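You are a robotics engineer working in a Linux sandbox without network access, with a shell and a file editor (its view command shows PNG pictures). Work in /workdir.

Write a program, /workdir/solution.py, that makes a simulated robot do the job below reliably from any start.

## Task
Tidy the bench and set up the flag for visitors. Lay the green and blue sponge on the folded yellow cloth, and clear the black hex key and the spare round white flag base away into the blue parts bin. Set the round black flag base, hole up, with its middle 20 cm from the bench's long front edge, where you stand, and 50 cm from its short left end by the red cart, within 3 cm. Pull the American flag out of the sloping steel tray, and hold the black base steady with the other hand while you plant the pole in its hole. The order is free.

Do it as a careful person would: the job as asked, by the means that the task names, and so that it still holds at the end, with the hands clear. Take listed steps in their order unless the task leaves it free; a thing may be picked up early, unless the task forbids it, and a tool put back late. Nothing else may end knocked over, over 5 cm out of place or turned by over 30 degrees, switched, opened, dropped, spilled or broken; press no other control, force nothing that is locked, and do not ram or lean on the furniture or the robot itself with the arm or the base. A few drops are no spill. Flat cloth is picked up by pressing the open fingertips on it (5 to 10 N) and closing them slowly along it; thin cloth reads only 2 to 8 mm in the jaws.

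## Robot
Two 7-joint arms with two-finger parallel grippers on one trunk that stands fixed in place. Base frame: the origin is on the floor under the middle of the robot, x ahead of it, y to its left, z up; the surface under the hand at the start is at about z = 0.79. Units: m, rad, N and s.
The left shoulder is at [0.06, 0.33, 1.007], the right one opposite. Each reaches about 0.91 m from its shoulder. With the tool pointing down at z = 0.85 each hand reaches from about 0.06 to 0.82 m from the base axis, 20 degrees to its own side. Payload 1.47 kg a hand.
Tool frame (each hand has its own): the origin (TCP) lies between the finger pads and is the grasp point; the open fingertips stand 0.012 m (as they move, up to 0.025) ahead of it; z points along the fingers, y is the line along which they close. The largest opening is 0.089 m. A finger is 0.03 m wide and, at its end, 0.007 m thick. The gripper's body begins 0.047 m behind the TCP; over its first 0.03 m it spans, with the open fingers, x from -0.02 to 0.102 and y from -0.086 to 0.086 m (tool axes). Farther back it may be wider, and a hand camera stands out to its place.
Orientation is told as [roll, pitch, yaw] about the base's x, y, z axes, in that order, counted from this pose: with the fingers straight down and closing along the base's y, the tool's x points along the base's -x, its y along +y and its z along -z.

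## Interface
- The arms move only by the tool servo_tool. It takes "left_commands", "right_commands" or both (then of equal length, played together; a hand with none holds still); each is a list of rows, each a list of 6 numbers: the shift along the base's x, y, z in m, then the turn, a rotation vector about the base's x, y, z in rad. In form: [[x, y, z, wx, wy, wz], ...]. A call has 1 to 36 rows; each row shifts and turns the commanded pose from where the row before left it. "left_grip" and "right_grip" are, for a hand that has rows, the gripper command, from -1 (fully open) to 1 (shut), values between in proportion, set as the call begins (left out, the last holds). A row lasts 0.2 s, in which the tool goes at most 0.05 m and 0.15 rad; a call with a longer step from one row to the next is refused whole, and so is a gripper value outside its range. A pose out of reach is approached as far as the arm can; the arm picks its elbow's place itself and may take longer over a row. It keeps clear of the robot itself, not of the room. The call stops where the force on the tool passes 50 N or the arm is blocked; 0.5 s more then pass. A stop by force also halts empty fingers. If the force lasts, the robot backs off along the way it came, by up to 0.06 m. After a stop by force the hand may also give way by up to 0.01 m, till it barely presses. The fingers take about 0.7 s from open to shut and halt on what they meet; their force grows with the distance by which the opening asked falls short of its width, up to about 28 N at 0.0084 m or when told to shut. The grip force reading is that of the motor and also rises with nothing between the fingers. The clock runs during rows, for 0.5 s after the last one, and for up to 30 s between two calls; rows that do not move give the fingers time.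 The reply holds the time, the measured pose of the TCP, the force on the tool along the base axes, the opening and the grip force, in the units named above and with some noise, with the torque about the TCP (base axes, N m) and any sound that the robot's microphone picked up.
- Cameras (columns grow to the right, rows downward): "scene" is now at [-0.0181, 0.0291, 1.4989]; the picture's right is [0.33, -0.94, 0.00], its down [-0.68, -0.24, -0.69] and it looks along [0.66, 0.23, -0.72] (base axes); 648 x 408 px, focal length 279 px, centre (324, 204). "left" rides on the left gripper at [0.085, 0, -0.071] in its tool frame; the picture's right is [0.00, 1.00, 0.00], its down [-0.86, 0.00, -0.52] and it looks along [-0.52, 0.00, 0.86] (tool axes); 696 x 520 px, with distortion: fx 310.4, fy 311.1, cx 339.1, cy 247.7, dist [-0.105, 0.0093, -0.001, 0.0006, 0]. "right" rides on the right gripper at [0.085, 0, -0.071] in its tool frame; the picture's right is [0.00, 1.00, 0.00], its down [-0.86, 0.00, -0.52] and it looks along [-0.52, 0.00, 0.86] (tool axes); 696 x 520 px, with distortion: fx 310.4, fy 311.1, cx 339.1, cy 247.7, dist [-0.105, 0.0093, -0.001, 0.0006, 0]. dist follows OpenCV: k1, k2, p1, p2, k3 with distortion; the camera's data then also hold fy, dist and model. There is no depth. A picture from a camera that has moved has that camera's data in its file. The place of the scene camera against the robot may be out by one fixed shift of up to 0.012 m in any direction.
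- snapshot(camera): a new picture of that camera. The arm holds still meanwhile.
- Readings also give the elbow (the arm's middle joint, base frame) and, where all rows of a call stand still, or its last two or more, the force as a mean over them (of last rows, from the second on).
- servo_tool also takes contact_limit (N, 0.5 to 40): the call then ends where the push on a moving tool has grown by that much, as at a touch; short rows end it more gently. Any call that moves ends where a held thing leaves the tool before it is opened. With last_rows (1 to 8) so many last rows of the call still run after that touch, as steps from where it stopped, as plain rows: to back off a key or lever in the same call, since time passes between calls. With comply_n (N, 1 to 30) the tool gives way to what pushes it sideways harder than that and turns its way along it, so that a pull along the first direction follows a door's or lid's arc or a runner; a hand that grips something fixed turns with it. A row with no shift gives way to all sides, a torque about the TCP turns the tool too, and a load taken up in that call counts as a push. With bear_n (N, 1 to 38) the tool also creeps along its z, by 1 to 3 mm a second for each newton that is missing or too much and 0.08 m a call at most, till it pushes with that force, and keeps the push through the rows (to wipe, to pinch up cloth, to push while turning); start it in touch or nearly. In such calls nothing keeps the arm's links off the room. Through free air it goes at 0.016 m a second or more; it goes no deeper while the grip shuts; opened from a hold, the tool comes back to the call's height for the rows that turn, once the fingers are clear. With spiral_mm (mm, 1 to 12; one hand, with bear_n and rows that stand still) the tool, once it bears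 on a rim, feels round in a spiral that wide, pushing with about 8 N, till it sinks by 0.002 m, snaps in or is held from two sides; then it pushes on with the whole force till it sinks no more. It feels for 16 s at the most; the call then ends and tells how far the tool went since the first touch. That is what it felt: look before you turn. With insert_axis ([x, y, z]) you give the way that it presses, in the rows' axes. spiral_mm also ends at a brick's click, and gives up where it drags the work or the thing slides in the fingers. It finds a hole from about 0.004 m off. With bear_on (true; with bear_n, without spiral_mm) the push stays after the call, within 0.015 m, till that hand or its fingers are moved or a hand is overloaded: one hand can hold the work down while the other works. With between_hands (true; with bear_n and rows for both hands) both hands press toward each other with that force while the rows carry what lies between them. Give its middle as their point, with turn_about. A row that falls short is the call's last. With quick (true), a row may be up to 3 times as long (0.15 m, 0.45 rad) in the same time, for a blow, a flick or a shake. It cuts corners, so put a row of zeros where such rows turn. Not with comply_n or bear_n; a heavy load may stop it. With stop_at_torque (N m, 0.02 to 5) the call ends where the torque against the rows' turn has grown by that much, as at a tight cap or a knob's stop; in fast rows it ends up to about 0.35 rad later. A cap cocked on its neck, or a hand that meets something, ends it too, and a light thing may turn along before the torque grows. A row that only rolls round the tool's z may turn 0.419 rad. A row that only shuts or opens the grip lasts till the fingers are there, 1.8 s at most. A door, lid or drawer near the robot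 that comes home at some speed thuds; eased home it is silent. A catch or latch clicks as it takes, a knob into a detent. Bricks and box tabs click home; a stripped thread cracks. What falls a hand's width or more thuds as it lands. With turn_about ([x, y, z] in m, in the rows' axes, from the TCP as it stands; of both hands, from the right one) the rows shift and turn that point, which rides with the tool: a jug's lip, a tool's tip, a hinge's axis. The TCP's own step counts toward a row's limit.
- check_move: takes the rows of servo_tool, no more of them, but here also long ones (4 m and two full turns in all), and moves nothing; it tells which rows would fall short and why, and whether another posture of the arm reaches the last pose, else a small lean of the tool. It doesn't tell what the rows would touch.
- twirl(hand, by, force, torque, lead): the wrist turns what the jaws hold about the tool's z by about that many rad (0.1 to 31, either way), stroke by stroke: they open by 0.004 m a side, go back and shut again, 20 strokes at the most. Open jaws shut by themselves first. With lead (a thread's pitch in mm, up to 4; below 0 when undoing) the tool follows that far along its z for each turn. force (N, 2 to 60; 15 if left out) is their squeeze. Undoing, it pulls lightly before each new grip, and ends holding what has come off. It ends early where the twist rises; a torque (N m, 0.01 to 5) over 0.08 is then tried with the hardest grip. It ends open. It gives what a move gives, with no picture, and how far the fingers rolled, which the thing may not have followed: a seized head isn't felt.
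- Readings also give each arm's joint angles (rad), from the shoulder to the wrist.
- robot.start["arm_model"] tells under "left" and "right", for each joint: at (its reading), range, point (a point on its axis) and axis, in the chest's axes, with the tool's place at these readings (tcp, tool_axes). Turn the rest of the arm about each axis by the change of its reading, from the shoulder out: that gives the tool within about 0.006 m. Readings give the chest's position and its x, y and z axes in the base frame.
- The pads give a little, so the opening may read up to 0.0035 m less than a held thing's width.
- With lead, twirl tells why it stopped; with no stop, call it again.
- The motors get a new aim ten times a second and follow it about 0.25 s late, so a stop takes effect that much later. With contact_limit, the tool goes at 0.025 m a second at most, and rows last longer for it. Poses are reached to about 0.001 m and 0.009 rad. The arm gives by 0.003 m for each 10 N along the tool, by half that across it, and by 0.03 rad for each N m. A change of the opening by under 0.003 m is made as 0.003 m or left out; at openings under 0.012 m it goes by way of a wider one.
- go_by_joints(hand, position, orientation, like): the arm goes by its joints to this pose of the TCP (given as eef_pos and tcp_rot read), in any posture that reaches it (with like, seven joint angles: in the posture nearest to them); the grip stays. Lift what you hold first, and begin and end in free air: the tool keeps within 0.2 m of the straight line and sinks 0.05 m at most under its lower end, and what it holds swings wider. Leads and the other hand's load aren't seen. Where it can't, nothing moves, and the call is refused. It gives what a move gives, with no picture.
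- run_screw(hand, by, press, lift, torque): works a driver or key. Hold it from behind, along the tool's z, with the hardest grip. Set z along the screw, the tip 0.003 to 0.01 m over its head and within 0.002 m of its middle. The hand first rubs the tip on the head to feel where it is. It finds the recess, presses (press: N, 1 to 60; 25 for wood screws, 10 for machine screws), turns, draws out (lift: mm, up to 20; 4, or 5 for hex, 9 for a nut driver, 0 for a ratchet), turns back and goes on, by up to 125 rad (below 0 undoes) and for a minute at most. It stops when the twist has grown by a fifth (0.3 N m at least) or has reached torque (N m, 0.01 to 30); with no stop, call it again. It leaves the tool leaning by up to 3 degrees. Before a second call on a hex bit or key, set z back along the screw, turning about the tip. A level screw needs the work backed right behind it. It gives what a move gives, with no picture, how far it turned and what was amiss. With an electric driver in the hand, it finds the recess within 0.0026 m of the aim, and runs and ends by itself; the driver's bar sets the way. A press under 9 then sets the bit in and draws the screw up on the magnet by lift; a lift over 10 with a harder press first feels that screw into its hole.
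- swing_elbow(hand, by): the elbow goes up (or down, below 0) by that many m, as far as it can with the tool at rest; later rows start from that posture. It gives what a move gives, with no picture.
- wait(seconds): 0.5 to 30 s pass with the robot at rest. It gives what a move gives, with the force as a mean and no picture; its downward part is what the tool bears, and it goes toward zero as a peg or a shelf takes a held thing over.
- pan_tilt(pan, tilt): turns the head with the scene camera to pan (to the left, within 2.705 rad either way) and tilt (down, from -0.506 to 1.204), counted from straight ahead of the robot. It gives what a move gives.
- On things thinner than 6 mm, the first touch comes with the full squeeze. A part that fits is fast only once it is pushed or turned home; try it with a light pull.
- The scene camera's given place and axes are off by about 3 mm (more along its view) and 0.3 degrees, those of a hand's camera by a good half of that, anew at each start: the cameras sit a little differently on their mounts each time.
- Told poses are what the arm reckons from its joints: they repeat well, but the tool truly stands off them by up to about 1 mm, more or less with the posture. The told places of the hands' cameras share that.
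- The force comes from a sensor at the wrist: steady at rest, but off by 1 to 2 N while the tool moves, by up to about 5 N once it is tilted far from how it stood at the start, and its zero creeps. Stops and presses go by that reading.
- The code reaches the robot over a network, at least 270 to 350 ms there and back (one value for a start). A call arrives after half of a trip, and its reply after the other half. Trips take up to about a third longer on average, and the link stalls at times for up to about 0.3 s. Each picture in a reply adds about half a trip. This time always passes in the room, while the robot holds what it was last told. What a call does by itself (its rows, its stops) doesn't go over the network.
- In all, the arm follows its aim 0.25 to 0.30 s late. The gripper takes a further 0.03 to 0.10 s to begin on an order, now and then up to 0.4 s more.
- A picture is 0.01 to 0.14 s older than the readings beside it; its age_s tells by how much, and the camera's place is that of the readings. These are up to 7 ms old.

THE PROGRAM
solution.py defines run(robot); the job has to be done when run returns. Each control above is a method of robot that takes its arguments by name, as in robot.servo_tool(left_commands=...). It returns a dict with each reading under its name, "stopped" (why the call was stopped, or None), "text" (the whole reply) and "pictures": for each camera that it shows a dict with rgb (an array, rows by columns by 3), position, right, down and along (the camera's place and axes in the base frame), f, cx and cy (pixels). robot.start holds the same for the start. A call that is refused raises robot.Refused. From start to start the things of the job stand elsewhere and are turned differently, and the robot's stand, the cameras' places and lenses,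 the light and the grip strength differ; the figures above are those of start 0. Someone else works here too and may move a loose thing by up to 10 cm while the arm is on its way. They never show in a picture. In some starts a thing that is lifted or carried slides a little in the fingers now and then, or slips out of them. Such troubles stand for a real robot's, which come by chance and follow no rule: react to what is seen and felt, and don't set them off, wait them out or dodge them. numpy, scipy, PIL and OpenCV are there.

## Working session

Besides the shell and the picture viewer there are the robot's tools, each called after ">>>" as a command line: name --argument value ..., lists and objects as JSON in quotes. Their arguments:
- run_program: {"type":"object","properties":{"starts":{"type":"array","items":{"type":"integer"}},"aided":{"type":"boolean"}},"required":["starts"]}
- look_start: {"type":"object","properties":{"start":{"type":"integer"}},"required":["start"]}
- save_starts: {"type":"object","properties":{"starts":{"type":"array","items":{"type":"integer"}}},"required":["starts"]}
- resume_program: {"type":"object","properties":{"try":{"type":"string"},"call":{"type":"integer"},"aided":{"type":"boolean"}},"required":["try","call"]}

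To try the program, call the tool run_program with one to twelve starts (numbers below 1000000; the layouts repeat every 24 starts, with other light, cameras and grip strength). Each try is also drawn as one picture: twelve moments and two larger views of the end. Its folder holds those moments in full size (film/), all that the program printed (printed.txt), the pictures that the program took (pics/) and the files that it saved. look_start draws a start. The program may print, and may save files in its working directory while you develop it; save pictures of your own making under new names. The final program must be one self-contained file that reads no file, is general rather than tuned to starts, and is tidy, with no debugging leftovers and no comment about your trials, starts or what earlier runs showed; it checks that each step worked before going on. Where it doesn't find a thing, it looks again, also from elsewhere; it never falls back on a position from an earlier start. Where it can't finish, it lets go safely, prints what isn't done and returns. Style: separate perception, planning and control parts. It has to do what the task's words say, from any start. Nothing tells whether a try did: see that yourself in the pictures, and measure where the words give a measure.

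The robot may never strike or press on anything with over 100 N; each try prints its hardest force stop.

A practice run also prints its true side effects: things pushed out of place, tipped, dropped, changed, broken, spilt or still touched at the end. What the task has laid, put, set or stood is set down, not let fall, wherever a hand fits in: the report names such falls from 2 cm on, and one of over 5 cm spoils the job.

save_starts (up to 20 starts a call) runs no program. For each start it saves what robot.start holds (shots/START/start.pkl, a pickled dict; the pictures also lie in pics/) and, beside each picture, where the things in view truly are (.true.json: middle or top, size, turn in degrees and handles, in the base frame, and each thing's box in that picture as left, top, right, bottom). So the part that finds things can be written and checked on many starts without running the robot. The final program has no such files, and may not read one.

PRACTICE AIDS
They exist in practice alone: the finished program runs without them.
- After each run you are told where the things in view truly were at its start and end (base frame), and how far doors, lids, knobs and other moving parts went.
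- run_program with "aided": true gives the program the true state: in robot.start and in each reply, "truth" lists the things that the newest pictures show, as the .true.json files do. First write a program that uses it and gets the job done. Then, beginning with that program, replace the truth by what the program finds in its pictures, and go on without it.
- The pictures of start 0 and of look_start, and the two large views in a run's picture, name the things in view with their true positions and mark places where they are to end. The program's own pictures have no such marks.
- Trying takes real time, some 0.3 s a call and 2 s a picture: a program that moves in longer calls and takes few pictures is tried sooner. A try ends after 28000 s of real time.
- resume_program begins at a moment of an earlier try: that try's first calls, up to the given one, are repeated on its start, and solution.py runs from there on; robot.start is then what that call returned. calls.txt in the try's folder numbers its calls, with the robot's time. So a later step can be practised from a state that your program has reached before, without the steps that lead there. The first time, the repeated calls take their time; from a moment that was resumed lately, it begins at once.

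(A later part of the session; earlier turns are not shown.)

>>> run_program --starts '[31,34,27,33,56,58,48,49,50,51,52,53]' --aided true

```text
start 31: the program ran to its end; ended at 372 s after 148 calls; force stops 0; side effects: none; picture: runs/032_start31/film.png
truly, at the start (base frame, m): sponge middle [0.519, -0.001, 0.806]; folded cleaning cloth middle [0.401, 0.459, 0.8], turned 130.0 degrees; flag desk stand middle [0.693, -0.032, 0.806], turned -90.0 degrees; demo bench top [0.69, -0.16, 0.79], turned -90.0 degrees; small american flag middle [0.778, 0.282, 1.081], turned 124.0 degrees; black stand's hole top [0.693, -0.032, 0.797], turned -90.0 degrees; flag desk stand middle [0.682, 0.376, 0.806], turned 116.0 degrees; parts bin middle [0.368, 0.019, 0.822], turned 11.0 degrees; hex key middle [0.403, 0.304, 0.792], turned 95.0 degrees; bolt middle [0.353, 0.016, 0.803], turned 101.0 degrees; nut middle [0.394, 0.004, 0.798], turned 101.0 degrees; washer middle [0.385, 0.048, 0.795], turned 101.0 degrees
truly, at the end (base frame, m): sponge middle [0.397, 0.454, 0.826]; folded cleaning cloth middle [0.401, 0.459, 0.8], turned 130.0 degrees; flag desk stand middle [0.514, 0.03, 0.806], turned -110.0 degrees; demo bench top [0.69, -0.16, 0.79], turned -90.0 degrees; small american flag middle [0.519, 0.031, 0.937], turned 51.0 degrees; black stand's hole top [0.514, 0.03, 0.797], turned -110.0 degrees; flag desk stand middle [0.374, 0.017, 0.821], turned -4.0 degrees; parts bin middle [0.368, 0.019, 0.822], turned 11.0 degrees; hex key middle [0.356, 0.013, 0.796], turned 102.0 degrees
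truly, parts that move: kitchen scale tare button slides from 0 (shut) to 2 (open) mm: -0 at the start, -0 to -0 on the way, -0 at the end
The bench is tidy and the flag stands.

start 34: the program ran to its end; ended at 394 s after 153 calls; force stops 0; side effects: none; picture: runs/032_start34/film.png
truly, at the start (base frame, m): sponge middle [0.811, 0.125, 0.806]; folded cleaning cloth middle [0.52, 0.355, 0.8], turned -28.0 degrees; flag desk stand middle [0.747, -0.161, 0.806], turned -82.0 degrees; demo bench top [0.79, -0.26, 0.79], turned -90.0 degrees; small american flag middle [0.878, 0.182, 1.081], turned 124.0 degrees; black stand's hole top [0.747, -0.161, 0.797], turned -82.0 degrees; flag desk stand middle [0.784, 0.282, 0.806], turned 85.0 degrees; parts bin middle [0.505, -0.05, 0.822], turned -4.0 degrees; hex key middle [0.637, 0.077, 0.792], turned -90.0 degrees
truly, at the end (base frame, m): sponge middle [0.521, 0.358, 0.826]; folded cleaning cloth middle [0.52, 0.355, 0.8], turned -28.0 degrees; flag desk stand middle [0.612, -0.066, 0.806], turned 22.0 degrees; demo bench top [0.79, -0.26, 0.79], turned -90.0 degrees; small american flag middle [0.615, -0.062, 0.937], turned 108.0 degrees; black stand's hole top [0.612, -0.066, 0.797], turned 22.0 degrees; flag desk stand middle [0.511, -0.053, 0.821], turned 68.0 degrees; parts bin middle [0.505, -0.05, 0.822], turned -4.0 degrees; hex key middle [0.523, -0.061, 0.796], turned -95.0 degrees
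truly, parts that move: kitchen scale tare button slides from 0 (shut) to 2 (open) mm: -0 at the start, -0 to -0 on the way, -0 at the end
With the black base: the right hand lost what it held.
The bench is tidy and the flag stands.

start 27: the program ran to its end; ended at 603 s after 244 calls; force stops 0; side effects: none; picture: runs/032_start27/film.png
truly, at the start (base frame, m): sponge middle [0.727, 0.075, 0.806]; folded cleaning cloth middle [0.376, 0.312, 0.8], turned 99.0 degrees; flag desk stand middle [0.659, -0.134, 0.806], turned -98.0 degrees; demo bench top [0.69, -0.26, 0.79], turned -90.0 degrees; small american flag middle [0.778, 0.182, 1.081], turned 124.0 degrees; black stand's hole top [0.659, -0.134, 0.797], turned -98.0 degrees; flag desk stand middle [0.634, 0.204, 0.806], turned 108.0 degrees; parts bin middle [0.381, -0.134, 0.822], turned -100.0 degrees; hex key middle [0.446, 0.13, 0.792], turned 1.0 degrees; bolt middle [0.384, -0.119, 0.803], turned -10.0 degrees; nut middle [0.357, -0.152, 0.798], turned -10.0 degrees; washer middle [0.402, -0.16, 0.795], turned -10.0 degrees
truly, at the end (base frame, m): sponge middle [0.373, 0.316, 0.826]; folded cleaning cloth middle [0.375, 0.311, 0.8], turned 99.0 degrees; flag desk stand middle [0.516, -0.065, 0.806], turned -77.0 degrees; demo bench top [0.69, -0.26, 0.79], turned -90.0 degrees; small american flag middle [0.519, -0.06, 0.937], turned 142.0 degrees; black stand's hole top [0.516, -0.065, 0.797], turned -77.0 degrees; flag desk stand middle [0.382, -0.142, 0.82], turned 110.0 degrees; parts bin middle [0.381, -0.134, 0.822], turned -100.0 degrees; hex key middle [0.39, -0.122, 0.796], turned -11.0 degrees
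truly, parts that move: kitchen scale tare button slides from 0 (shut) to 2 (open) mm: -0 at the start, -0 to -0 on the way, -0 at the end; turntable plate turns from 0 (shut) to 360 (open) degrees: 0 at the start, 0 to 0 on the way, 0 at the end
With the hex key: the left hand lost what it held.
With the flag: the left hand lost what it held.
With the flag: the right hand lost what it held.
The bench is tidy and the flag stands.

start 33: the program ran to its end; ended at 375 s after 155 calls; force stops 0; side effects: none; picture: runs/032_start33/film.png
truly, at the start (base frame, m): sponge middle [0.783, 0.025, 0.806]; folded cleaning cloth middle [0.533, 0.395, 0.8], turned -147.0 degrees; flag desk stand middle [0.613, -0.084, 0.806], turned -86.0 degrees; demo bench top [0.64, -0.21, 0.79], turned -90.0 degrees; small american flag middle [0.728, 0.232, 1.081], turned 124.0 degrees; black stand's hole top [0.613, -0.084, 0.797], turned -86.0 degrees; flag desk stand middle [0.58, 0.252, 0.806], turned -90.0 degrees; parts bin middle [0.354, -0.173, 0.822], turned -63.0 degrees; hex key middle [0.37, 0.24, 0.792], turned 73.0 degrees
truly, at the end (base frame, m): sponge middle [0.533, 0.395, 0.826]; folded cleaning cloth middle [0.534, 0.395, 0.8], turned -149.0 degrees; flag desk stand middle [0.464, -0.016, 0.806], turned -73.0 degrees; demo bench top [0.64, -0.21, 0.79], turned -90.0 degrees; small american flag middle [0.467, -0.013, 0.937], turned 85.0 degrees; black stand's hole top [0.464, -0.016, 0.797], turned -73.0 degrees; flag desk stand middle [0.353, -0.176, 0.821], turned 134.0 degrees; parts bin middle [0.354, -0.173, 0.822], turned -63.0 degrees; hex key middle [0.341, -0.162, 0.796], turned 27.0 degrees; flag cloth middle [0.626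, -0.808, 0.968], its own corners [[0.585, -0.823, 0.949], [0.66, -0.785, 0.889], [0.667, -0.873, 0.94], [0.588, -0.82, 1.05]], 37% lying open
truly, parts that move: kitchen scale tare button slides from 0 (shut) to 2 (open) mm: -0 at the start, -0 to -0 on the way, -0 at the end
The bench is tidy and the flag stands.

start 56: the program ran to its end; ended at 426 s after 174 calls; force stops 0; side effects: none; picture: runs/032_start56/film.png
truly, at the start (base frame, m): sponge middle [0.772, -0.124, 0.806]; folded cleaning cloth middle [0.381, 0.254, 0.8], turned 37.0 degrees; flag desk stand middle [0.64, -0.162, 0.806], turned -66.0 degrees; demo bench top [0.69, -0.26, 0.79], turned -90.0 degrees; small american flag middle [0.778, 0.182, 1.081], turned 124.0 degrees; black stand's hole top [0.64, -0.162, 0.797], turned -66.0 degrees; flag desk stand middle [0.639, 0.269, 0.806], turned 9.0 degrees; parts bin middle [0.376, -0.089, 0.822], turned 8.0 degrees; hex key middle [0.718, 0.137, 0.792], turned 162.0 degrees; bolt middle [0.361, -0.091, 0.803], turned 98.0 degrees; nut middle [0.4, -0.106, 0.798], turned 98.0 degrees; washer middle [0.394, -0.061, 0.795], turned 98.0 degrees
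truly, at the end (base frame, m): sponge middle [0.382, 0.25, 0.826]; folded cleaning cloth middle [0.381, 0.254, 0.8], turned 37.0 degrees; flag desk stand middle [0.514, -0.069, 0.806], turned -74.0 degrees; demo bench top [0.69, -0.26, 0.79], turned -90.0 degrees; small american flag middle [0.518, -0.066, 0.937], turned 78.0 degrees; black stand's hole top [0.514, -0.069, 0.797], turned -74.0 degrees; flag desk stand middle [0.384, -0.093, 0.821], turned -66.0 degrees; parts bin middle [0.376, -0.089, 0.822], turned 8.0 degrees; hex key middle [0.365, -0.097, 0.796], turned 97.0 degrees
truly, parts that move: kitchen scale tare button slides from 0 (shut) to 2 (open) mm: -0 at the start, -0 to -0 on the way, -0 at the end; button slides from 0 (shut) to 2 (open) mm: -0 at the start, -0 to -0 on the way, -0 at the end; turntable plate turns from 0 (shut) to 360 (open) degrees: 0 at the start, 0 to 0 on the way, 0 at the end
The bench is tidy and the flag stands.

start 58: the program ran to its end; ended at 353 s after 140 calls; force stops 0; side effects: none; picture: runs/032_start58/film.png
truly, at the start (base frame, m): sponge middle [0.811, 0.125, 0.806]; folded cleaning cloth middle [0.52, 0.355, 0.8], turned -28.0 degrees; flag desk stand middle [0.747, -0.161, 0.806], turned -82.0 degrees; demo bench top [0.79, -0.26, 0.79], turned -90.0 degrees; small american flag middle [0.878, 0.182, 1.081], turned 124.0 degrees; black stand's hole top [0.747, -0.161, 0.797], turned -82.0 degrees; flag desk stand middle [0.784, 0.282, 0.806], turned 85.0 degrees; parts bin middle [0.505, -0.05, 0.822], turned -4.0 degrees; hex key middle [0.637, 0.077, 0.792], turned -90.0 degrees
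truly, at the end (base frame, m): sponge middle [0.52, 0.354, 0.826]; folded cleaning cloth middle [0.52, 0.355, 0.8], turned -28.0 degrees; flag desk stand middle [0.614, -0.07, 0.806], turned 0.0 degrees; demo bench top [0.79, -0.26, 0.79], turned -90.0 degrees; small american flag middle [0.619, -0.066, 0.937], turned 110.0 degrees; black stand's hole top [0.614, -0.07, 0.797], turned 0.0 degrees; flag desk stand middle [0.508, -0.053, 0.821], turned 70.0 degrees; parts bin middle [0.505, -0.05, 0.822], turned -4.0 degrees; hex key middle [0.521, -0.059, 0.796], turned -95.0 degrees
truly, parts that move: kitchen scale tare button slides from 0 (shut) to 2 (open) mm: -0 at the start, -0 to -0 on the way, -0 at the end; button slides from 0 (shut) to 2 (open) mm: -0 at the start, -0 to -0 on the way, -0 at the end
The bench is tidy and the flag stands.

start 48: the program ran to its end; ended at 369 s after 148 calls; force stops 0; side effects: none; picture: runs/032_start48/film.png
truly, at the start (base frame, m): sponge middle [0.713, 0.174, 0.806]; folded cleaning cloth middle [0.478, 0.298, 0.8], turned -106.0 degrees; flag desk stand middle [0.668, 0.011, 0.806], turned 26.0 degrees; demo bench top [0.69, -0.16, 0.79], turned -90.0 degrees; small american flag middle [0.778, 0.282, 1.081], turned 124.0 degrees; black stand's hole top [0.668, 0.011, 0.797], turned 26.0 degrees; flag desk stand middle [0.651, 0.325, 0.806], turned -115.0 degrees; parts bin middle [0.361, 0.103, 0.822], turned -3.0 degrees; hex key middle [0.622, 0.125, 0.792], turned 82.0 degrees
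truly, at the end (base frame, m): sponge middle [0.482, 0.297, 0.826]; folded cleaning cloth middle [0.478, 0.298, 0.8], turned -106.0 degrees; flag desk stand middle [0.518, 0.028, 0.806], turned 65.0 degrees; demo bench top [0.69, -0.16, 0.79], turned -90.0 degrees; small american flag middle [0.522, 0.027, 0.937], turned 48.0 degrees; black stand's hole top [0.518, 0.028, 0.797], turned 65.0 degrees; flag desk stand middle [0.366, 0.101, 0.821], turned 161.0 degrees; parts bin middle [0.361, 0.103, 0.822], turned -3.0 degrees; hex key middle [0.349, 0.102, 0.796], turned 86.0 degrees; small checkered flag middle [0.634, -0.777, 0.937], turned 90.0 degrees; flag cloth middle [0.676, -0.758, 0.968], its own corners [[0.635, -0.773, 0.949], [0.709, -0.735, 0.889], [0.716, -0.823, 0.94], [0.638, -0.77, 1.05]], 37% lying open
truly, parts that move: kitchen scale tare button slides from 0 (shut) to 2 (open) mm: -0 at the start, -0 to -0 on the way, -0 at the end; button slides from 0 (shut) to 2 (open) mm: -0 at the start, -0 to -0 on the way, -0 at the end
The bench is tidy and the flag stands.

start 49: the program ran to its end; ended at 352 s after 138 calls; force stops 0; side effects: none; picture: runs/032_start49/film.png
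truly, at the start (base frame, m): sponge middle [0.764, 0.03, 0.806]; folded cleaning cloth middle [0.442, 0.288, 0.8], turned 21.0 degrees; flag desk stand middle [0.644, -0.125, 0.806], turned 175.0 degrees; demo bench top [0.69, -0.26, 0.79], turned -90.0 degrees; small american flag middle [0.778, 0.182, 1.081], turned 124.0 degrees; black stand's hole top [0.644, -0.125, 0.797], turned 175.0 degrees; flag desk stand middle [0.661, 0.286, 0.806], turned -117.0 degrees; parts bin middle [0.378, -0.139, 0.822], turned 100.0 degrees; hex key middle [0.502, 0.089, 0.792], turned 34.0 degrees
truly, at the end (base frame, m): sponge middle [0.444, 0.288, 0.826]; folded cleaning cloth middle [0.442, 0.288, 0.8], turned 21.0 degrees; flag desk stand middle [0.513, -0.072, 0.806], turned -163.0 degrees; demo bench top [0.69, -0.26, 0.79], turned -90.0 degrees; small american flag middle [0.517, -0.07, 0.937], turned 88.0 degrees; black stand's hole top [0.513, -0.072, 0.797], turned -163.0 degrees; flag desk stand middle [0.381, -0.14, 0.822], turned 174.0 degrees; parts bin middle [0.378, -0.139, 0.822], turned 100.0 degrees; hex key middle [0.379, -0.128, 0.796], turned 12.0 degrees
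truly, parts that move: kitchen scale tare button slides from 0 (shut) to 2 (open) mm: -0 at the start, -0 to -0 on the way, -0 at the end
The bench is tidy and the flag stands.

start 50: the program ran to its end; ended at 402 s after 166 calls; force stops 0; side effects: none; picture: runs/032_start50/film.png
truly, at the start (base frame, m): sponge middle [0.746, 0.301, 0.806]; folded cleaning cloth middle [0.396, 0.611, 0.8], turned -44.0 degrees; flag desk stand middle [0.514, 0.139, 0.806], turned 177.0 degrees; demo bench top [0.59, 0.04, 0.79], turned -90.0 degrees; small american flag middle [0.678, 0.482, 1.081], turned 124.0 degrees; black stand's hole top [0.514, 0.139, 0.797], turned 177.0 degrees; flag desk stand middle [0.542, 0.59, 0.806], turned 16.0 degrees; parts bin middle [0.298, 0.402, 0.822], turned 107.0 degrees; hex key middle [0.539, 0.44, 0.792], turned 49.0 degrees; locating pin middle [0.548, 0.018, 0.845], turned -90.0 degrees; locating pin middle [0.548, 0.0, 0.845], turned -90.0 degrees
truly, at the end (base frame, m): sponge middle [0.395, 0.612, 0.826]; folded cleaning cloth middle [0.396, 0.611, 0.8], turned -44.0 degrees; flag desk stand middle [0.418, 0.233, 0.806], turned -163.0 degrees; demo bench top [0.59, 0.04, 0.79], turned -90.0 degrees; small american flag middle [0.424, 0.23, 0.937], turned 77.0 degrees; black stand's hole top [0.418, 0.233, 0.797], turned -163.0 degrees; flag desk stand middle [0.302, 0.409, 0.821], turned -64.0 degrees; parts bin middle [0.298, 0.402, 0.822], turned 107.0 degrees; hex key middle [0.302, 0.418, 0.796], turned 18.0 degrees; small checkered flag middle [0.534, -0.577, 0.937], turned 90.0 degrees; flag cloth middle [0.576, -0.558, 0.968], its own corners [[0.535, -0.573, 0.949], [0.609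, -0.535, 0.889], [0.616, -0.623, 0.94], [0.538, -0.57, 1.05]], 37% lying open; washer middle [0.268, 0.416, 0.795], turned -163.0 degrees; bolt middle [0.304, 0.381, 0.803], turned -155.0 degrees; flag cloth middle [0.469, 0.241, 0.968], its own corners [[0.425, 0.234, 0.949], [0.509, 0.263, 0.892], [0.504, 0.172, 0.939], [0.43, 0.232, 1.05]], 40% lying open; flag desk stand middle [0.53, -0.58, 0.806], turned -90.0 degrees
truly, parts that move: kitchen scale tare button slides from 0 (shut) to 2 (open) mm: -0 at the start, -0 to -0 on the way, -0 at the end; turntable plate turns from 0 (shut) to 360 (open) degrees: 0 at the start, 0 to 0 on the way, 0 at the end
With the white base: the left hand lost what it held.
The bench is tidy and the flag stands.

start 51: the program ran to its end; ended at 350 s after 139 calls; force stops 0; side effects: none; picture: runs/032_start51/film.png
truly, at the start (base frame, m): sponge middle [0.727, 0.075, 0.806]; folded cleaning cloth middle [0.376, 0.312, 0.8], turned 99.0 degrees; flag desk stand middle [0.659, -0.134, 0.806], turned -98.0 degrees; demo bench top [0.69, -0.26, 0.79], turned -90.0 degrees; small american flag middle [0.778, 0.182, 1.081], turned 124.0 degrees; black stand's hole top [0.659, -0.134, 0.797], turned -98.0 degrees; flag desk stand middle [0.634, 0.204, 0.806], turned 108.0 degrees; parts bin middle [0.381, -0.134, 0.822], turned -100.0 degrees; hex key middle [0.446, 0.13, 0.792], turned 1.0 degrees
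truly, at the end (base frame, m): sponge middle [0.374, 0.315, 0.826]; folded cleaning cloth middle [0.376, 0.312, 0.8], turned 99.0 degrees; flag desk stand middle [0.519, -0.067, 0.806], turned -54.0 degrees; demo bench top [0.69, -0.26, 0.79], turned -90.0 degrees; small american flag middle [0.523, -0.065, 0.937], turned 88.0 degrees; black stand's hole top [0.519, -0.067, 0.797], turned -54.0 degrees; flag desk stand middle [0.376, -0.131, 0.822], turned 64.0 degrees; parts bin middle [0.381, -0.134, 0.822], turned -100.0 degrees; hex key middle [0.38, -0.116, 0.796], turned -10.0 degrees
truly, parts that move: kitchen scale tare button slides from 0 (shut) to 2 (open) mm: -0 at the start, -0 to -0 on the way, -0 at the end
The bench is tidy and the flag stands.

start 52: the program ran to its end; ended at 418 s after 174 calls; force stops 0; side effects: none; picture: runs/032_start52/film.png
truly, at the start (base frame, m): sponge middle [0.759, 0.254, 0.806]; folded cleaning cloth middle [0.435, 0.469, 0.8], turned 15.0 degrees; flag desk stand middle [0.668, 0.124, 0.806], turned 108.0 degrees; demo bench top [0.74, -0.01, 0.79], turned -90.0 degrees; small american flag middle [0.828, 0.432, 1.081], turned 124.0 degrees; black stand's hole top [0.668, 0.124, 0.797], turned 108.0 degrees; flag desk stand middle [0.659, 0.533, 0.806], turned -128.0 degrees; parts bin middle [0.433, 0.309, 0.822], turned 91.0 degrees; hex key middle [0.628, 0.398, 0.792], turned 97.0 degrees
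truly, at the end (base frame, m): sponge middle [0.435, 0.47, 0.826]; folded cleaning cloth middle [0.435, 0.469, 0.8], turned 15.0 degrees; flag desk stand middle [0.566, 0.179, 0.806], turned 107.0 degrees; demo bench top [0.74, -0.01, 0.79], turned -90.0 degrees; small american flag middle [0.57, 0.181, 0.937], turned 88.0 degrees; black stand's hole top [0.566, 0.179, 0.797], turned 107.0 degrees; flag desk stand middle [0.439, 0.313, 0.821], turned 146.0 degrees; parts bin middle [0.433, 0.309, 0.822], turned 91.0 degrees; hex key middle [0.443, 0.294, 0.796], turned 1.0 degrees; small checkered flag middle [0.684, -0.627, 0.937], turned 90.0 degrees; flag cloth middle [0.726, -0.608, 0.968], its own corners [[0.685, -0.623, 0.949], [0.76, -0.585, 0.889], [0.767, -0.673, 0.94], [0.688, -0.62, 1.05]], 37% lying open; washer middle [0.408, 0.331, 0.795], turned -179.0 degrees
truly, parts that move: button slides from 0 (shut) to 2 (open) mm: -0 at the start, -0 to -0 on the way, -0 at the end; turntable plate turns from 0 (shut) to 360 (open) degrees: 0 at the start, 0 to 0 on the way, 0 at the end; kitchen scale tare button slides from 0 (shut) to 2 (open) mm: -0 at the start, -0 to -0 on the way, -0 at the end
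With the hex key: the left hand lost what it held.
With the hex key: the left hand lost what it held.
The bench is tidy and the flag stands.

start 53: the program ran to its end; ended at 394 s after 159 calls; force stops 0; side effects: none; picture: runs/032_start53/film.png
truly, at the start (base frame, m): sponge middle [0.801, 0.194, 0.806]; folded cleaning cloth middle [0.32, 0.571, 0.8], turned -135.0 degrees; flag desk stand middle [0.615, 0.18, 0.806], turned -90.0 degrees; demo bench top [0.64, -0.01, 0.79], turned -90.0 degrees; small american flag middle [0.728, 0.432, 1.081], turned 124.0 degrees; black stand's hole top [0.615, 0.18, 0.797], turned -90.0 degrees; flag desk stand middle [0.585, 0.483, 0.806], turned 170.0 degrees; parts bin middle [0.338, 0.239, 0.822], turned 159.0 degrees; hex key middle [0.475, 0.512, 0.792], turned -124.0 degrees
truly, at the end (base frame, m): sponge middle [0.323, 0.574, 0.826]; folded cleaning cloth middle [0.32, 0.571, 0.8], turned -135.0 degrees; flag desk stand middle [0.463, 0.189, 0.806], turned -105.0 degrees; demo bench top [0.64, -0.01, 0.79], turned -90.0 degrees; small american flag middle [0.696, 0.468, 0.793], turned -179.0 degrees; black stand's hole top [0.463, 0.189, 0.797], turned -105.0 degrees; flag desk stand middle [0.336, 0.243, 0.821], turned 85.0 degrees; parts bin middle [0.338, 0.239, 0.822], turned 159.0 degrees; hex key middle [0.35, 0.23, 0.796], turned -111.0 degrees; small checkered flag middle [0.584, -0.627, 0.937], turned 90.0 degrees; flag cloth middle [0.626, -0.608, 0.968], its own corners [[0.585, -0.623, 0.949], [0.659, -0.585, 0.889], [0.666, -0.673, 0.94], [0.588, -0.62, 1.05]], 37% lying open; flag desk stand middle [0.58, -0.63, 0.806], turned -90.0 degrees
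truly, parts that move: button slides from 0 (shut) to 2 (open) mm: -0 at the start, -0 to -0 on the way, -0 at the end; turntable plate turns from 0 (shut) to 360 (open) degrees: 0 at the start, 0 to 0 on the way, 0 at the end; kitchen scale tare button slides from 0 (shut) to 2 (open) mm: -0 at the start, -0 to -0 on the way, -0 at the end
With the flag: the left hand lost what it held.
With the flag: no hand can get at the flag.
With the flag: no hand can get at the flag.
With the flag: no hand can get at the flag.
With the flag: no hand can get at the flag.
With the flag: no hand can get at the flag.
With the flag: no hand can get at the flag.
With the flag: no hand can get at the flag.
With the flag: no hand can get at the flag.
With the flag: no hand can get at the flag.
Not done: planting the flag (too many tries failed).
```

```bash
cd /workdir; python3 dev/sum.py 32 | cut -c1-700
```

```text
===== 27
[  2]sponge/l 3.15; [ 11]sponge low/l 0.53; dn 0.0075; [ 21]key/l 0.02; 
  !![ 33]    servo l  p [0.4546 0.STOP stopped in row 4 (left hand): the held thing left the tool; the commanded pose is now the measured one
; 
  !![ 33] PRINT With the hex key: the left hand lost what it held.
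; [ 37]key/r 0.13; [ 49]key low/r 2.96; dn -0.0069; [ 59]black/r 0.0; [ 67]black low/r 0.11; dn 0.0; [ 75]white/l 0.28; [ 84]white low/l 1.03; dn 0.0092; [ 94]ERR white -1.8 8.9; [ 98]pole/l 0.73; [105]steady/r 0.53; [105]plant/l 1.92; 
  !![111]    servo l  p [ 0.4985 -STOP stopped in row 6 (left hand): the held thing left the tool; the commanded pose is now the measured one
; 
  !![111] PRINT With the flag: the left hand lost what it held.
; [117]ERR flag -41.4 8.2; [123]flag relay/r 0.51; [129]ERR flag -41.2 8.8; [136]flag low/r 0.34; 
  !![137]    servo r  p [ 0.6126 -STOP stopped in row 6 (right hand): the held thing left the tool; the commanded pose is now the measured one
; 
  !![137] PRINT With the flag: the right hand lost what it held.
; [143]no flag; [146]no flag; [149]ERR flag -38.4 9.7; [156]flag relay/r 0.27; [161]ERR flag -41.4 4.2; [168]flag low/r 0.39; dn 0.0001; [176]ERR flag -39.8 -4.1; [182]flag/l 1.47; [185]ERR flag -37.3 0.9; [193]steady/r 0.53; [193]plant/l 2.33; taps 3 depth 24; 
  !![244] PRINT The bench is tidy and the flag stands.

===== 31
[  3]sponge/l 0.4; [ 12]sponge low/l 0.16; dn 0.0046; [ 22]key/l 0.05; [ 32]key low/l 3.02; dn -0.0055; [ 42]black/l 0.36; [ 51]black low/l 0.22; dn 0.0; [ 59]white/l 0.41; [ 68]white low/l 1.12; dn 0.0081; [ 82]pole/l 0.9; [ 90]steady/r 0.75; [ 90]plant/l 2.02; [ 90]refused; [ 90]refused; taps 3 depth 24; 
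  !![146] PRINT The bench is tidy and the flag stands.

===== 33
[  2]sponge/l 2.5; [ 11]sponge low/l 0.32; dn 0.0069; [ 21]key/l 0.06; [ 33]key low/l 3.02; dn -0.0073; [ 43]ERR key -13.4 -6.4; [ 43]black/r 0.0; [ 53]black low/r 0.1; dn 0.0003; [ 61]white/l 0.28; [ 69]rate white 0.6085267; [ 71]white low/l 0.97; dn 0.009; [ 87]pole/l 0.76; [ 95]steady/r 0.38; [ 95]plant/l 1.48; taps 6 depth 24; 
  !![155] PRINT The bench is tidy and the flag stands.

===== 34
[  2]sponge/l 1.59; [ 11]sponge low/l 0.27; dn 0.0055; [ 21]key/l 0.06; [ 31]key low/l 2.99; dn -0.0065; [ 40]black/r 0.31; [ 48]rate black 0.5821166; [ 50]black low/r 0.29; 
  !![ 51]    servo r  p [ 0.7172 -STOP stopped in row 7 (right hand): the held thing left the tool; the commanded pose is now the measured one
; 
  !![ 51] PRINT With the black base: the right hand lost what it held.
; [ 55]black/r 0.3; [ 63]black low/r 0.26; dn -0.0001; [ 71]white/l 0.46; [ 78]rate white 0.7135968; [ 80]white low/l 1.02; dn 0.0038; [ 94]pole/l 0.83; [101]steady/r 0.26; [101]plant/l 3.49; taps 3 depth 24; 
  !![153] PRINT The bench is tidy and the flag stands.

===== 48
[  2]sponge/l 0.85; [ 11]sponge low/l 0.2; dn 0.0068; [ 21]key/l 0.05; [ 31]key low/l 2.89; dn -0.0065; [ 41]ERR key -0.9 -14.5; [ 41]black/l 0.3; [ 49]black low/l 0.27; dn 0.0001; [ 57]white/l 0.04; [ 66]white low/l 0.92; dn 0.0093; [ 80]pole/l 0.88; [ 88]steady/r 0.26; [ 88]plant/l 1.69; [ 88]refused; [ 88]refused; [ 95]no black; [ 95]rate black 0.4236382; taps 3 depth 24; 
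  !![146] PRINT The bench is tidy and the flag stands.

===== 49
[  2]sponge/l 0.81; [ 11]sponge low/l 0.29; dn 0.0063; [ 21]key/l 0.03; [ 31]key low/l 2.89; dn -0.0008; [ 41]black/r 0.0; [ 51]black low/r 0.1; dn 0.0002; [ 59]white/l 0.31; [ 68]white low/l 1.1; dn 0.0089; [ 83]pole/l 0.75; [ 90]steady/r 0.32; [ 90]plant/l 1.59; taps 3 depth 24; 
  !![138] PRINT The bench is tidy and the flag stands.

===== 50
[  0]ERR sponge 8.7 -1.8; [  3]sponge/l 0.82; [ 12]sponge low/l 0.29; dn 0.0058; [ 22]key/l 0.08; [ 28]rate key -0.14194343; [ 30]key/l 0.01; [ 37]rate key 0.092289257; [ 39]key/l 0.57; [ 42]no key; [ 45]rate key 0.643385314; [ 49]key low/l 2.75; dn -0.005; [ 58]ERR key 13.5 5.; [ 58]black/l 0.0; [ 64]rate black 0.6269064; [ 66]black low/l 0.09; dn -0.0002; [ 74]white/l 0.3; [ 81]rate white 0.4843073; [ 83]white low/l 1.07; 
  !![ 84]    servo l  p [0.5087 0.STOP stopped in row 8 (left hand): the held thing left the tool; the commanded pose is now the measured one
; 
  !![ 84] PRINT With the white base: the left hand lost what it held.
; [ 88]white/l 0.26; [ 94]rate white 0.5802127; [ 96]white low/l 1.15; dn 0.0091; [111]pole/l 0.67; [118]steady/r 0.33; [118]plant/l 1.73; [124]no black; [124]rate black 0.6216352; taps 3 depth 24; 
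  !![166] PRINT The bench is tidy and the flag stands.

===== 51
[  2]sponge/l 3.26; [ 11]sponge low/l 0.53; dn 0.0075; [ 21]key/l 0.02; [ 33]key low/l 2.91; dn -0.007; [ 42]ERR key -15.8 1.7; [ 42]black/r 0.0; [ 50]rate black 0.6954945; [ 52]black low/r 0.12; dn 0.0001; [ 60]white/l 0.3; [ 69]white low/l 1.01; dn 0.0089; [ 83]pole/l 0.73; [ 90]steady/r 0.17; [ 90]plant/l 2.23; taps 3 depth 24; [138]rate white 0.6477584; 
  !![139] PRINT The bench is tidy and the flag stands.

===== 52
[  0]no scale; [  5]sponge/l 0.81; [ 16]sponge low/l 0.27; dn 0.0067; [ 26]key/l 0.06; [ 36]key low/l 3.03; 
  !![ 37]    servo l  p [0.6225 0.STOP stopped in row 5 (left hand): the held thing left the tool; the commanded pose is now the measured one
; 
  !![ 37] PRINT With the hex key: the left hand lost what it held.
; [ 41]key/l 0.05; [ 47]rate key 0.442295074; [ 49]key/l 0.34; [ 59]key low/l 3.08; 
  !![ 60]    servo l  p [0.5743 0.STOP stopped in row 13 (left hand): the held thing left the tool; the commanded pose is now the measured one
; 
  !![ 60] PRINT With the hex key: the left hand lost what it held.
; [ 64]ERR key -29.1 7.8; [ 64]key/l 0.04; [ 67]ERR key -29.1 7.3; [ 74]key low/l 2.97; dn -0.0064; [ 83]ERR key 18.5 29.2; [ 83]black/l 0.0; [ 91]black low/l 0.12; dn 0.0005; [ 99]white/l 0.0; [108]white low/l 0.98; dn 0.0116; [123]pole/l 0.86; [130]steady/r 0.22; [130]plant/l 1.52; taps 3 depth 24; [173]rate white 0.7149579; 
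  !![174] PRINT The bench is tidy and the flag stands.

===== 53
[  0]no white; [  6]no white; [ 10]sponge/l 0.65; [ 19]sponge low/l 0.35; dn 0.0052; [ 30]key/l 0.02; [ 40]key low/l 2.85; dn -0.0062; [ 50]black/l 0.0; [ 56]rate black 0.6342599; [ 58]black low/l 0.13; dn 0.0002; [ 66]white/l 0.02; [ 73]rate white 0.5144412; [ 75]white low/l 1.03; dn 0.0092; [ 85]ERR white 7.6 0.9; [ 90]pole/l 1.23; [ 98]steady/r 0.27; [ 98]plant/l 2.0; 
  !![ 99]    go_by l  p [0.5859 0.STOP stopped (left hand): the held thing left the tool; the commanded pose is now the measured one ['heard: thud, thud']
; 
  !![ 99] PRINT With the flag: the left hand lost what it held.
; [102]ERR flag 0.5 -38.5; 
  !![105] PRINT With the flag: no hand can get at the flag.
; [108]ERR flag -1. -37.; 
  !![111] PRINT With the flag: no hand can get at the flag.
; [114]ERR flag -1. -39.; 
  !![117] PRINT With the flag: no hand can get at the flag.
; [120]ERR flag -0.5 -38.; 
  !![123] PRINT With the flag: no hand can get at the flag.
; [126]ERR flag -1. -37.; 
  !![129] PRINT With the flag: no hand can get at the flag.
; [132]ERR flag -0.5 -38.; 
  !![135] PRINT With the flag: no hand can get at the flag.
; [138]ERR flag 0. -42.5; 
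  !![141] PRINT With the flag: no hand can get at the flag.
; [144]ERR flag -1. -41.; 
  !![147] PRINT With the flag: no hand can get at the flag.
; [150]ERR flag 0. -37.5; 
  !![153] PRINT With the flag: no hand can get at the flag.
; 
  !![159] PRINT Not done: planting the flag (too many tries failed).

===== 56
[  0]no key; [  4]no key; [  7]sponge/r 0.94; [ 18]sponge low/r 0.22; dn 0.0045; [ 29]key/l 1.43; [ 37]rate key 0.045409202; [ 39]key/r 0.83; [ 47]rate key 0.640122135; [ 51]key low/r 3.33; dn -0.0057; [ 61]no key; [ 61]black/r 0.0; [ 70]black low/r 0.08; dn 0.0001; [ 78]white/l 0.29; [ 87]white low/l 0.98; dn 0.009; [ 97]ERR white -7.4 -4.1; [101]pole/l 0.79; [108]steady/r 0.24; [108]plant/l 2.1; taps 9 depth 24; 
  !![174] PRINT The bench is tidy and the flag stands.

===== 58
[  2]sponge/l 1.59; [ 11]sponge low/l 0.28; dn 0.0061; [ 21]key/l 0.06; [ 31]key low/l 3.02; dn -0.0065; [ 40]ERR key 5.6 20.7; [ 40]black/r 0.31; [ 50]black low/r 0.28; dn 0.0003; [ 58]white/l 0.41; [ 67]white low/l 1.02; dn 0.0068; [ 81]pole/l 0.87; [ 88]steady/r 0.18; [ 88]plant/l 3.52; taps 3 depth 24; 
  !![140] PRINT The bench is tidy and the flag stands.
```

View /workdir/runs/032_start53/film.png

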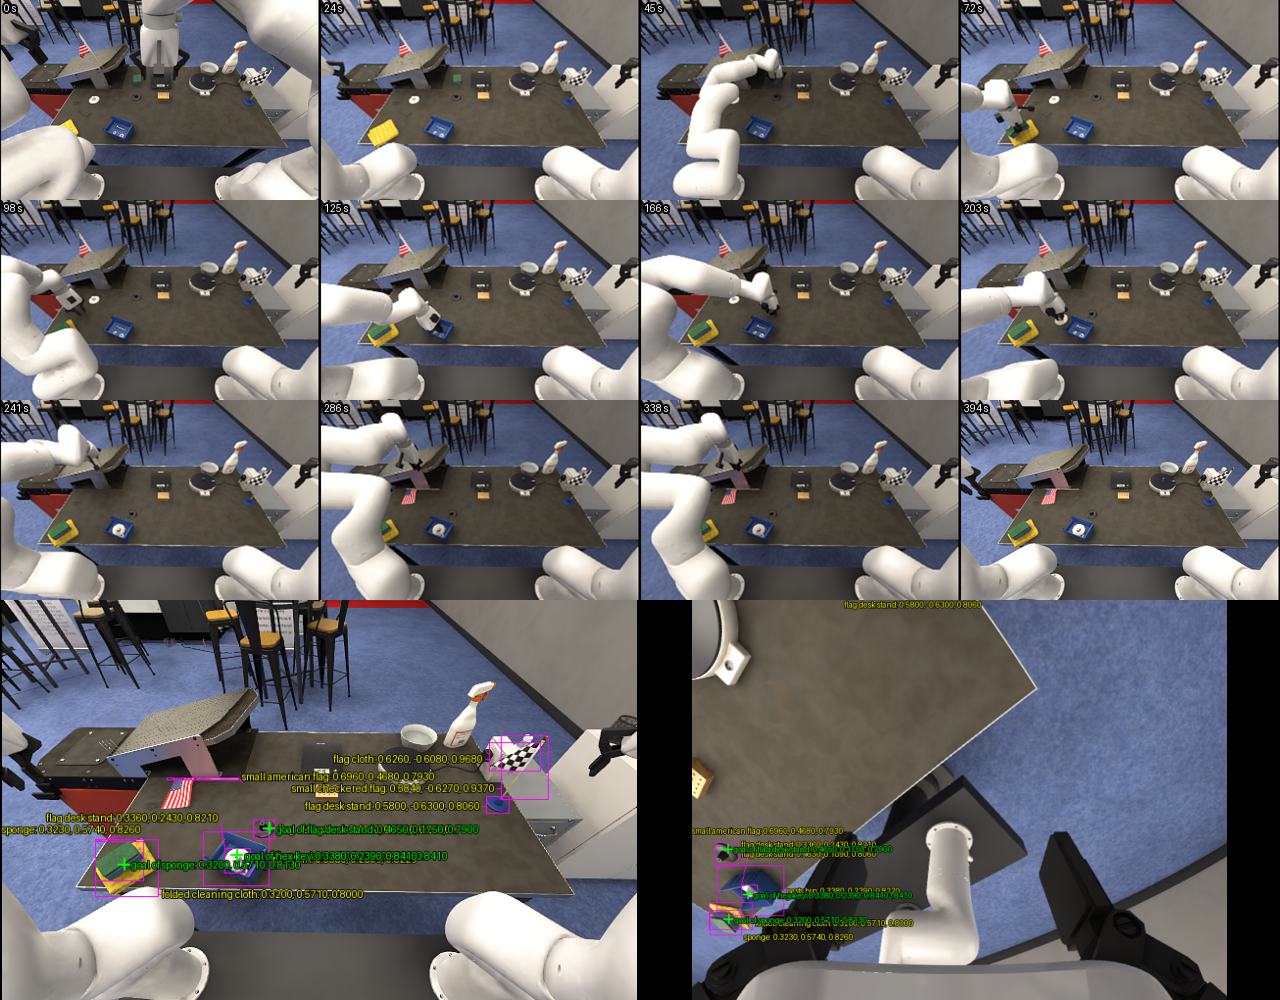

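```bash
cd /workdir; wc -l src/*; ls dev; ls runs | tail -20
```

```text
   235 src/p1_shapes.py
   667 src/p2_perception.py
   607 src/p3_planning.py
   126 src/p4_control.py
   687 src/p5_job.py
  2322 total
base.py
build.py
cam.py
devlog.py
ed.py
exp1.py
exp2.py
exp3.py
exp4.py
exp5.py
exp6.py
exp7.py
exp8.py
exp9.py
exp_args.json
fake.py
kin.py
lg.sh
mont.py
overlay.py
reg.py
reg2.py
reg2all.sh
regall.sh
replay.py
show.py
sum.py
t_base.py
t_base2.py
t_flag.py
t_gap.py
t_near.py
t_near2.py
t_plant.py
t_pole.py
t_survey.py
test_plan.py
test_start.py
031_start28
031_start29
031_start30
031_start31
031_start32
031_start33
031_start34
031_start35
032_start27
032_start31
032_start33
032_start34
032_start48
032_start49
032_start50
032_start51
032_start52
032_start53
032_start56
032_start58
```

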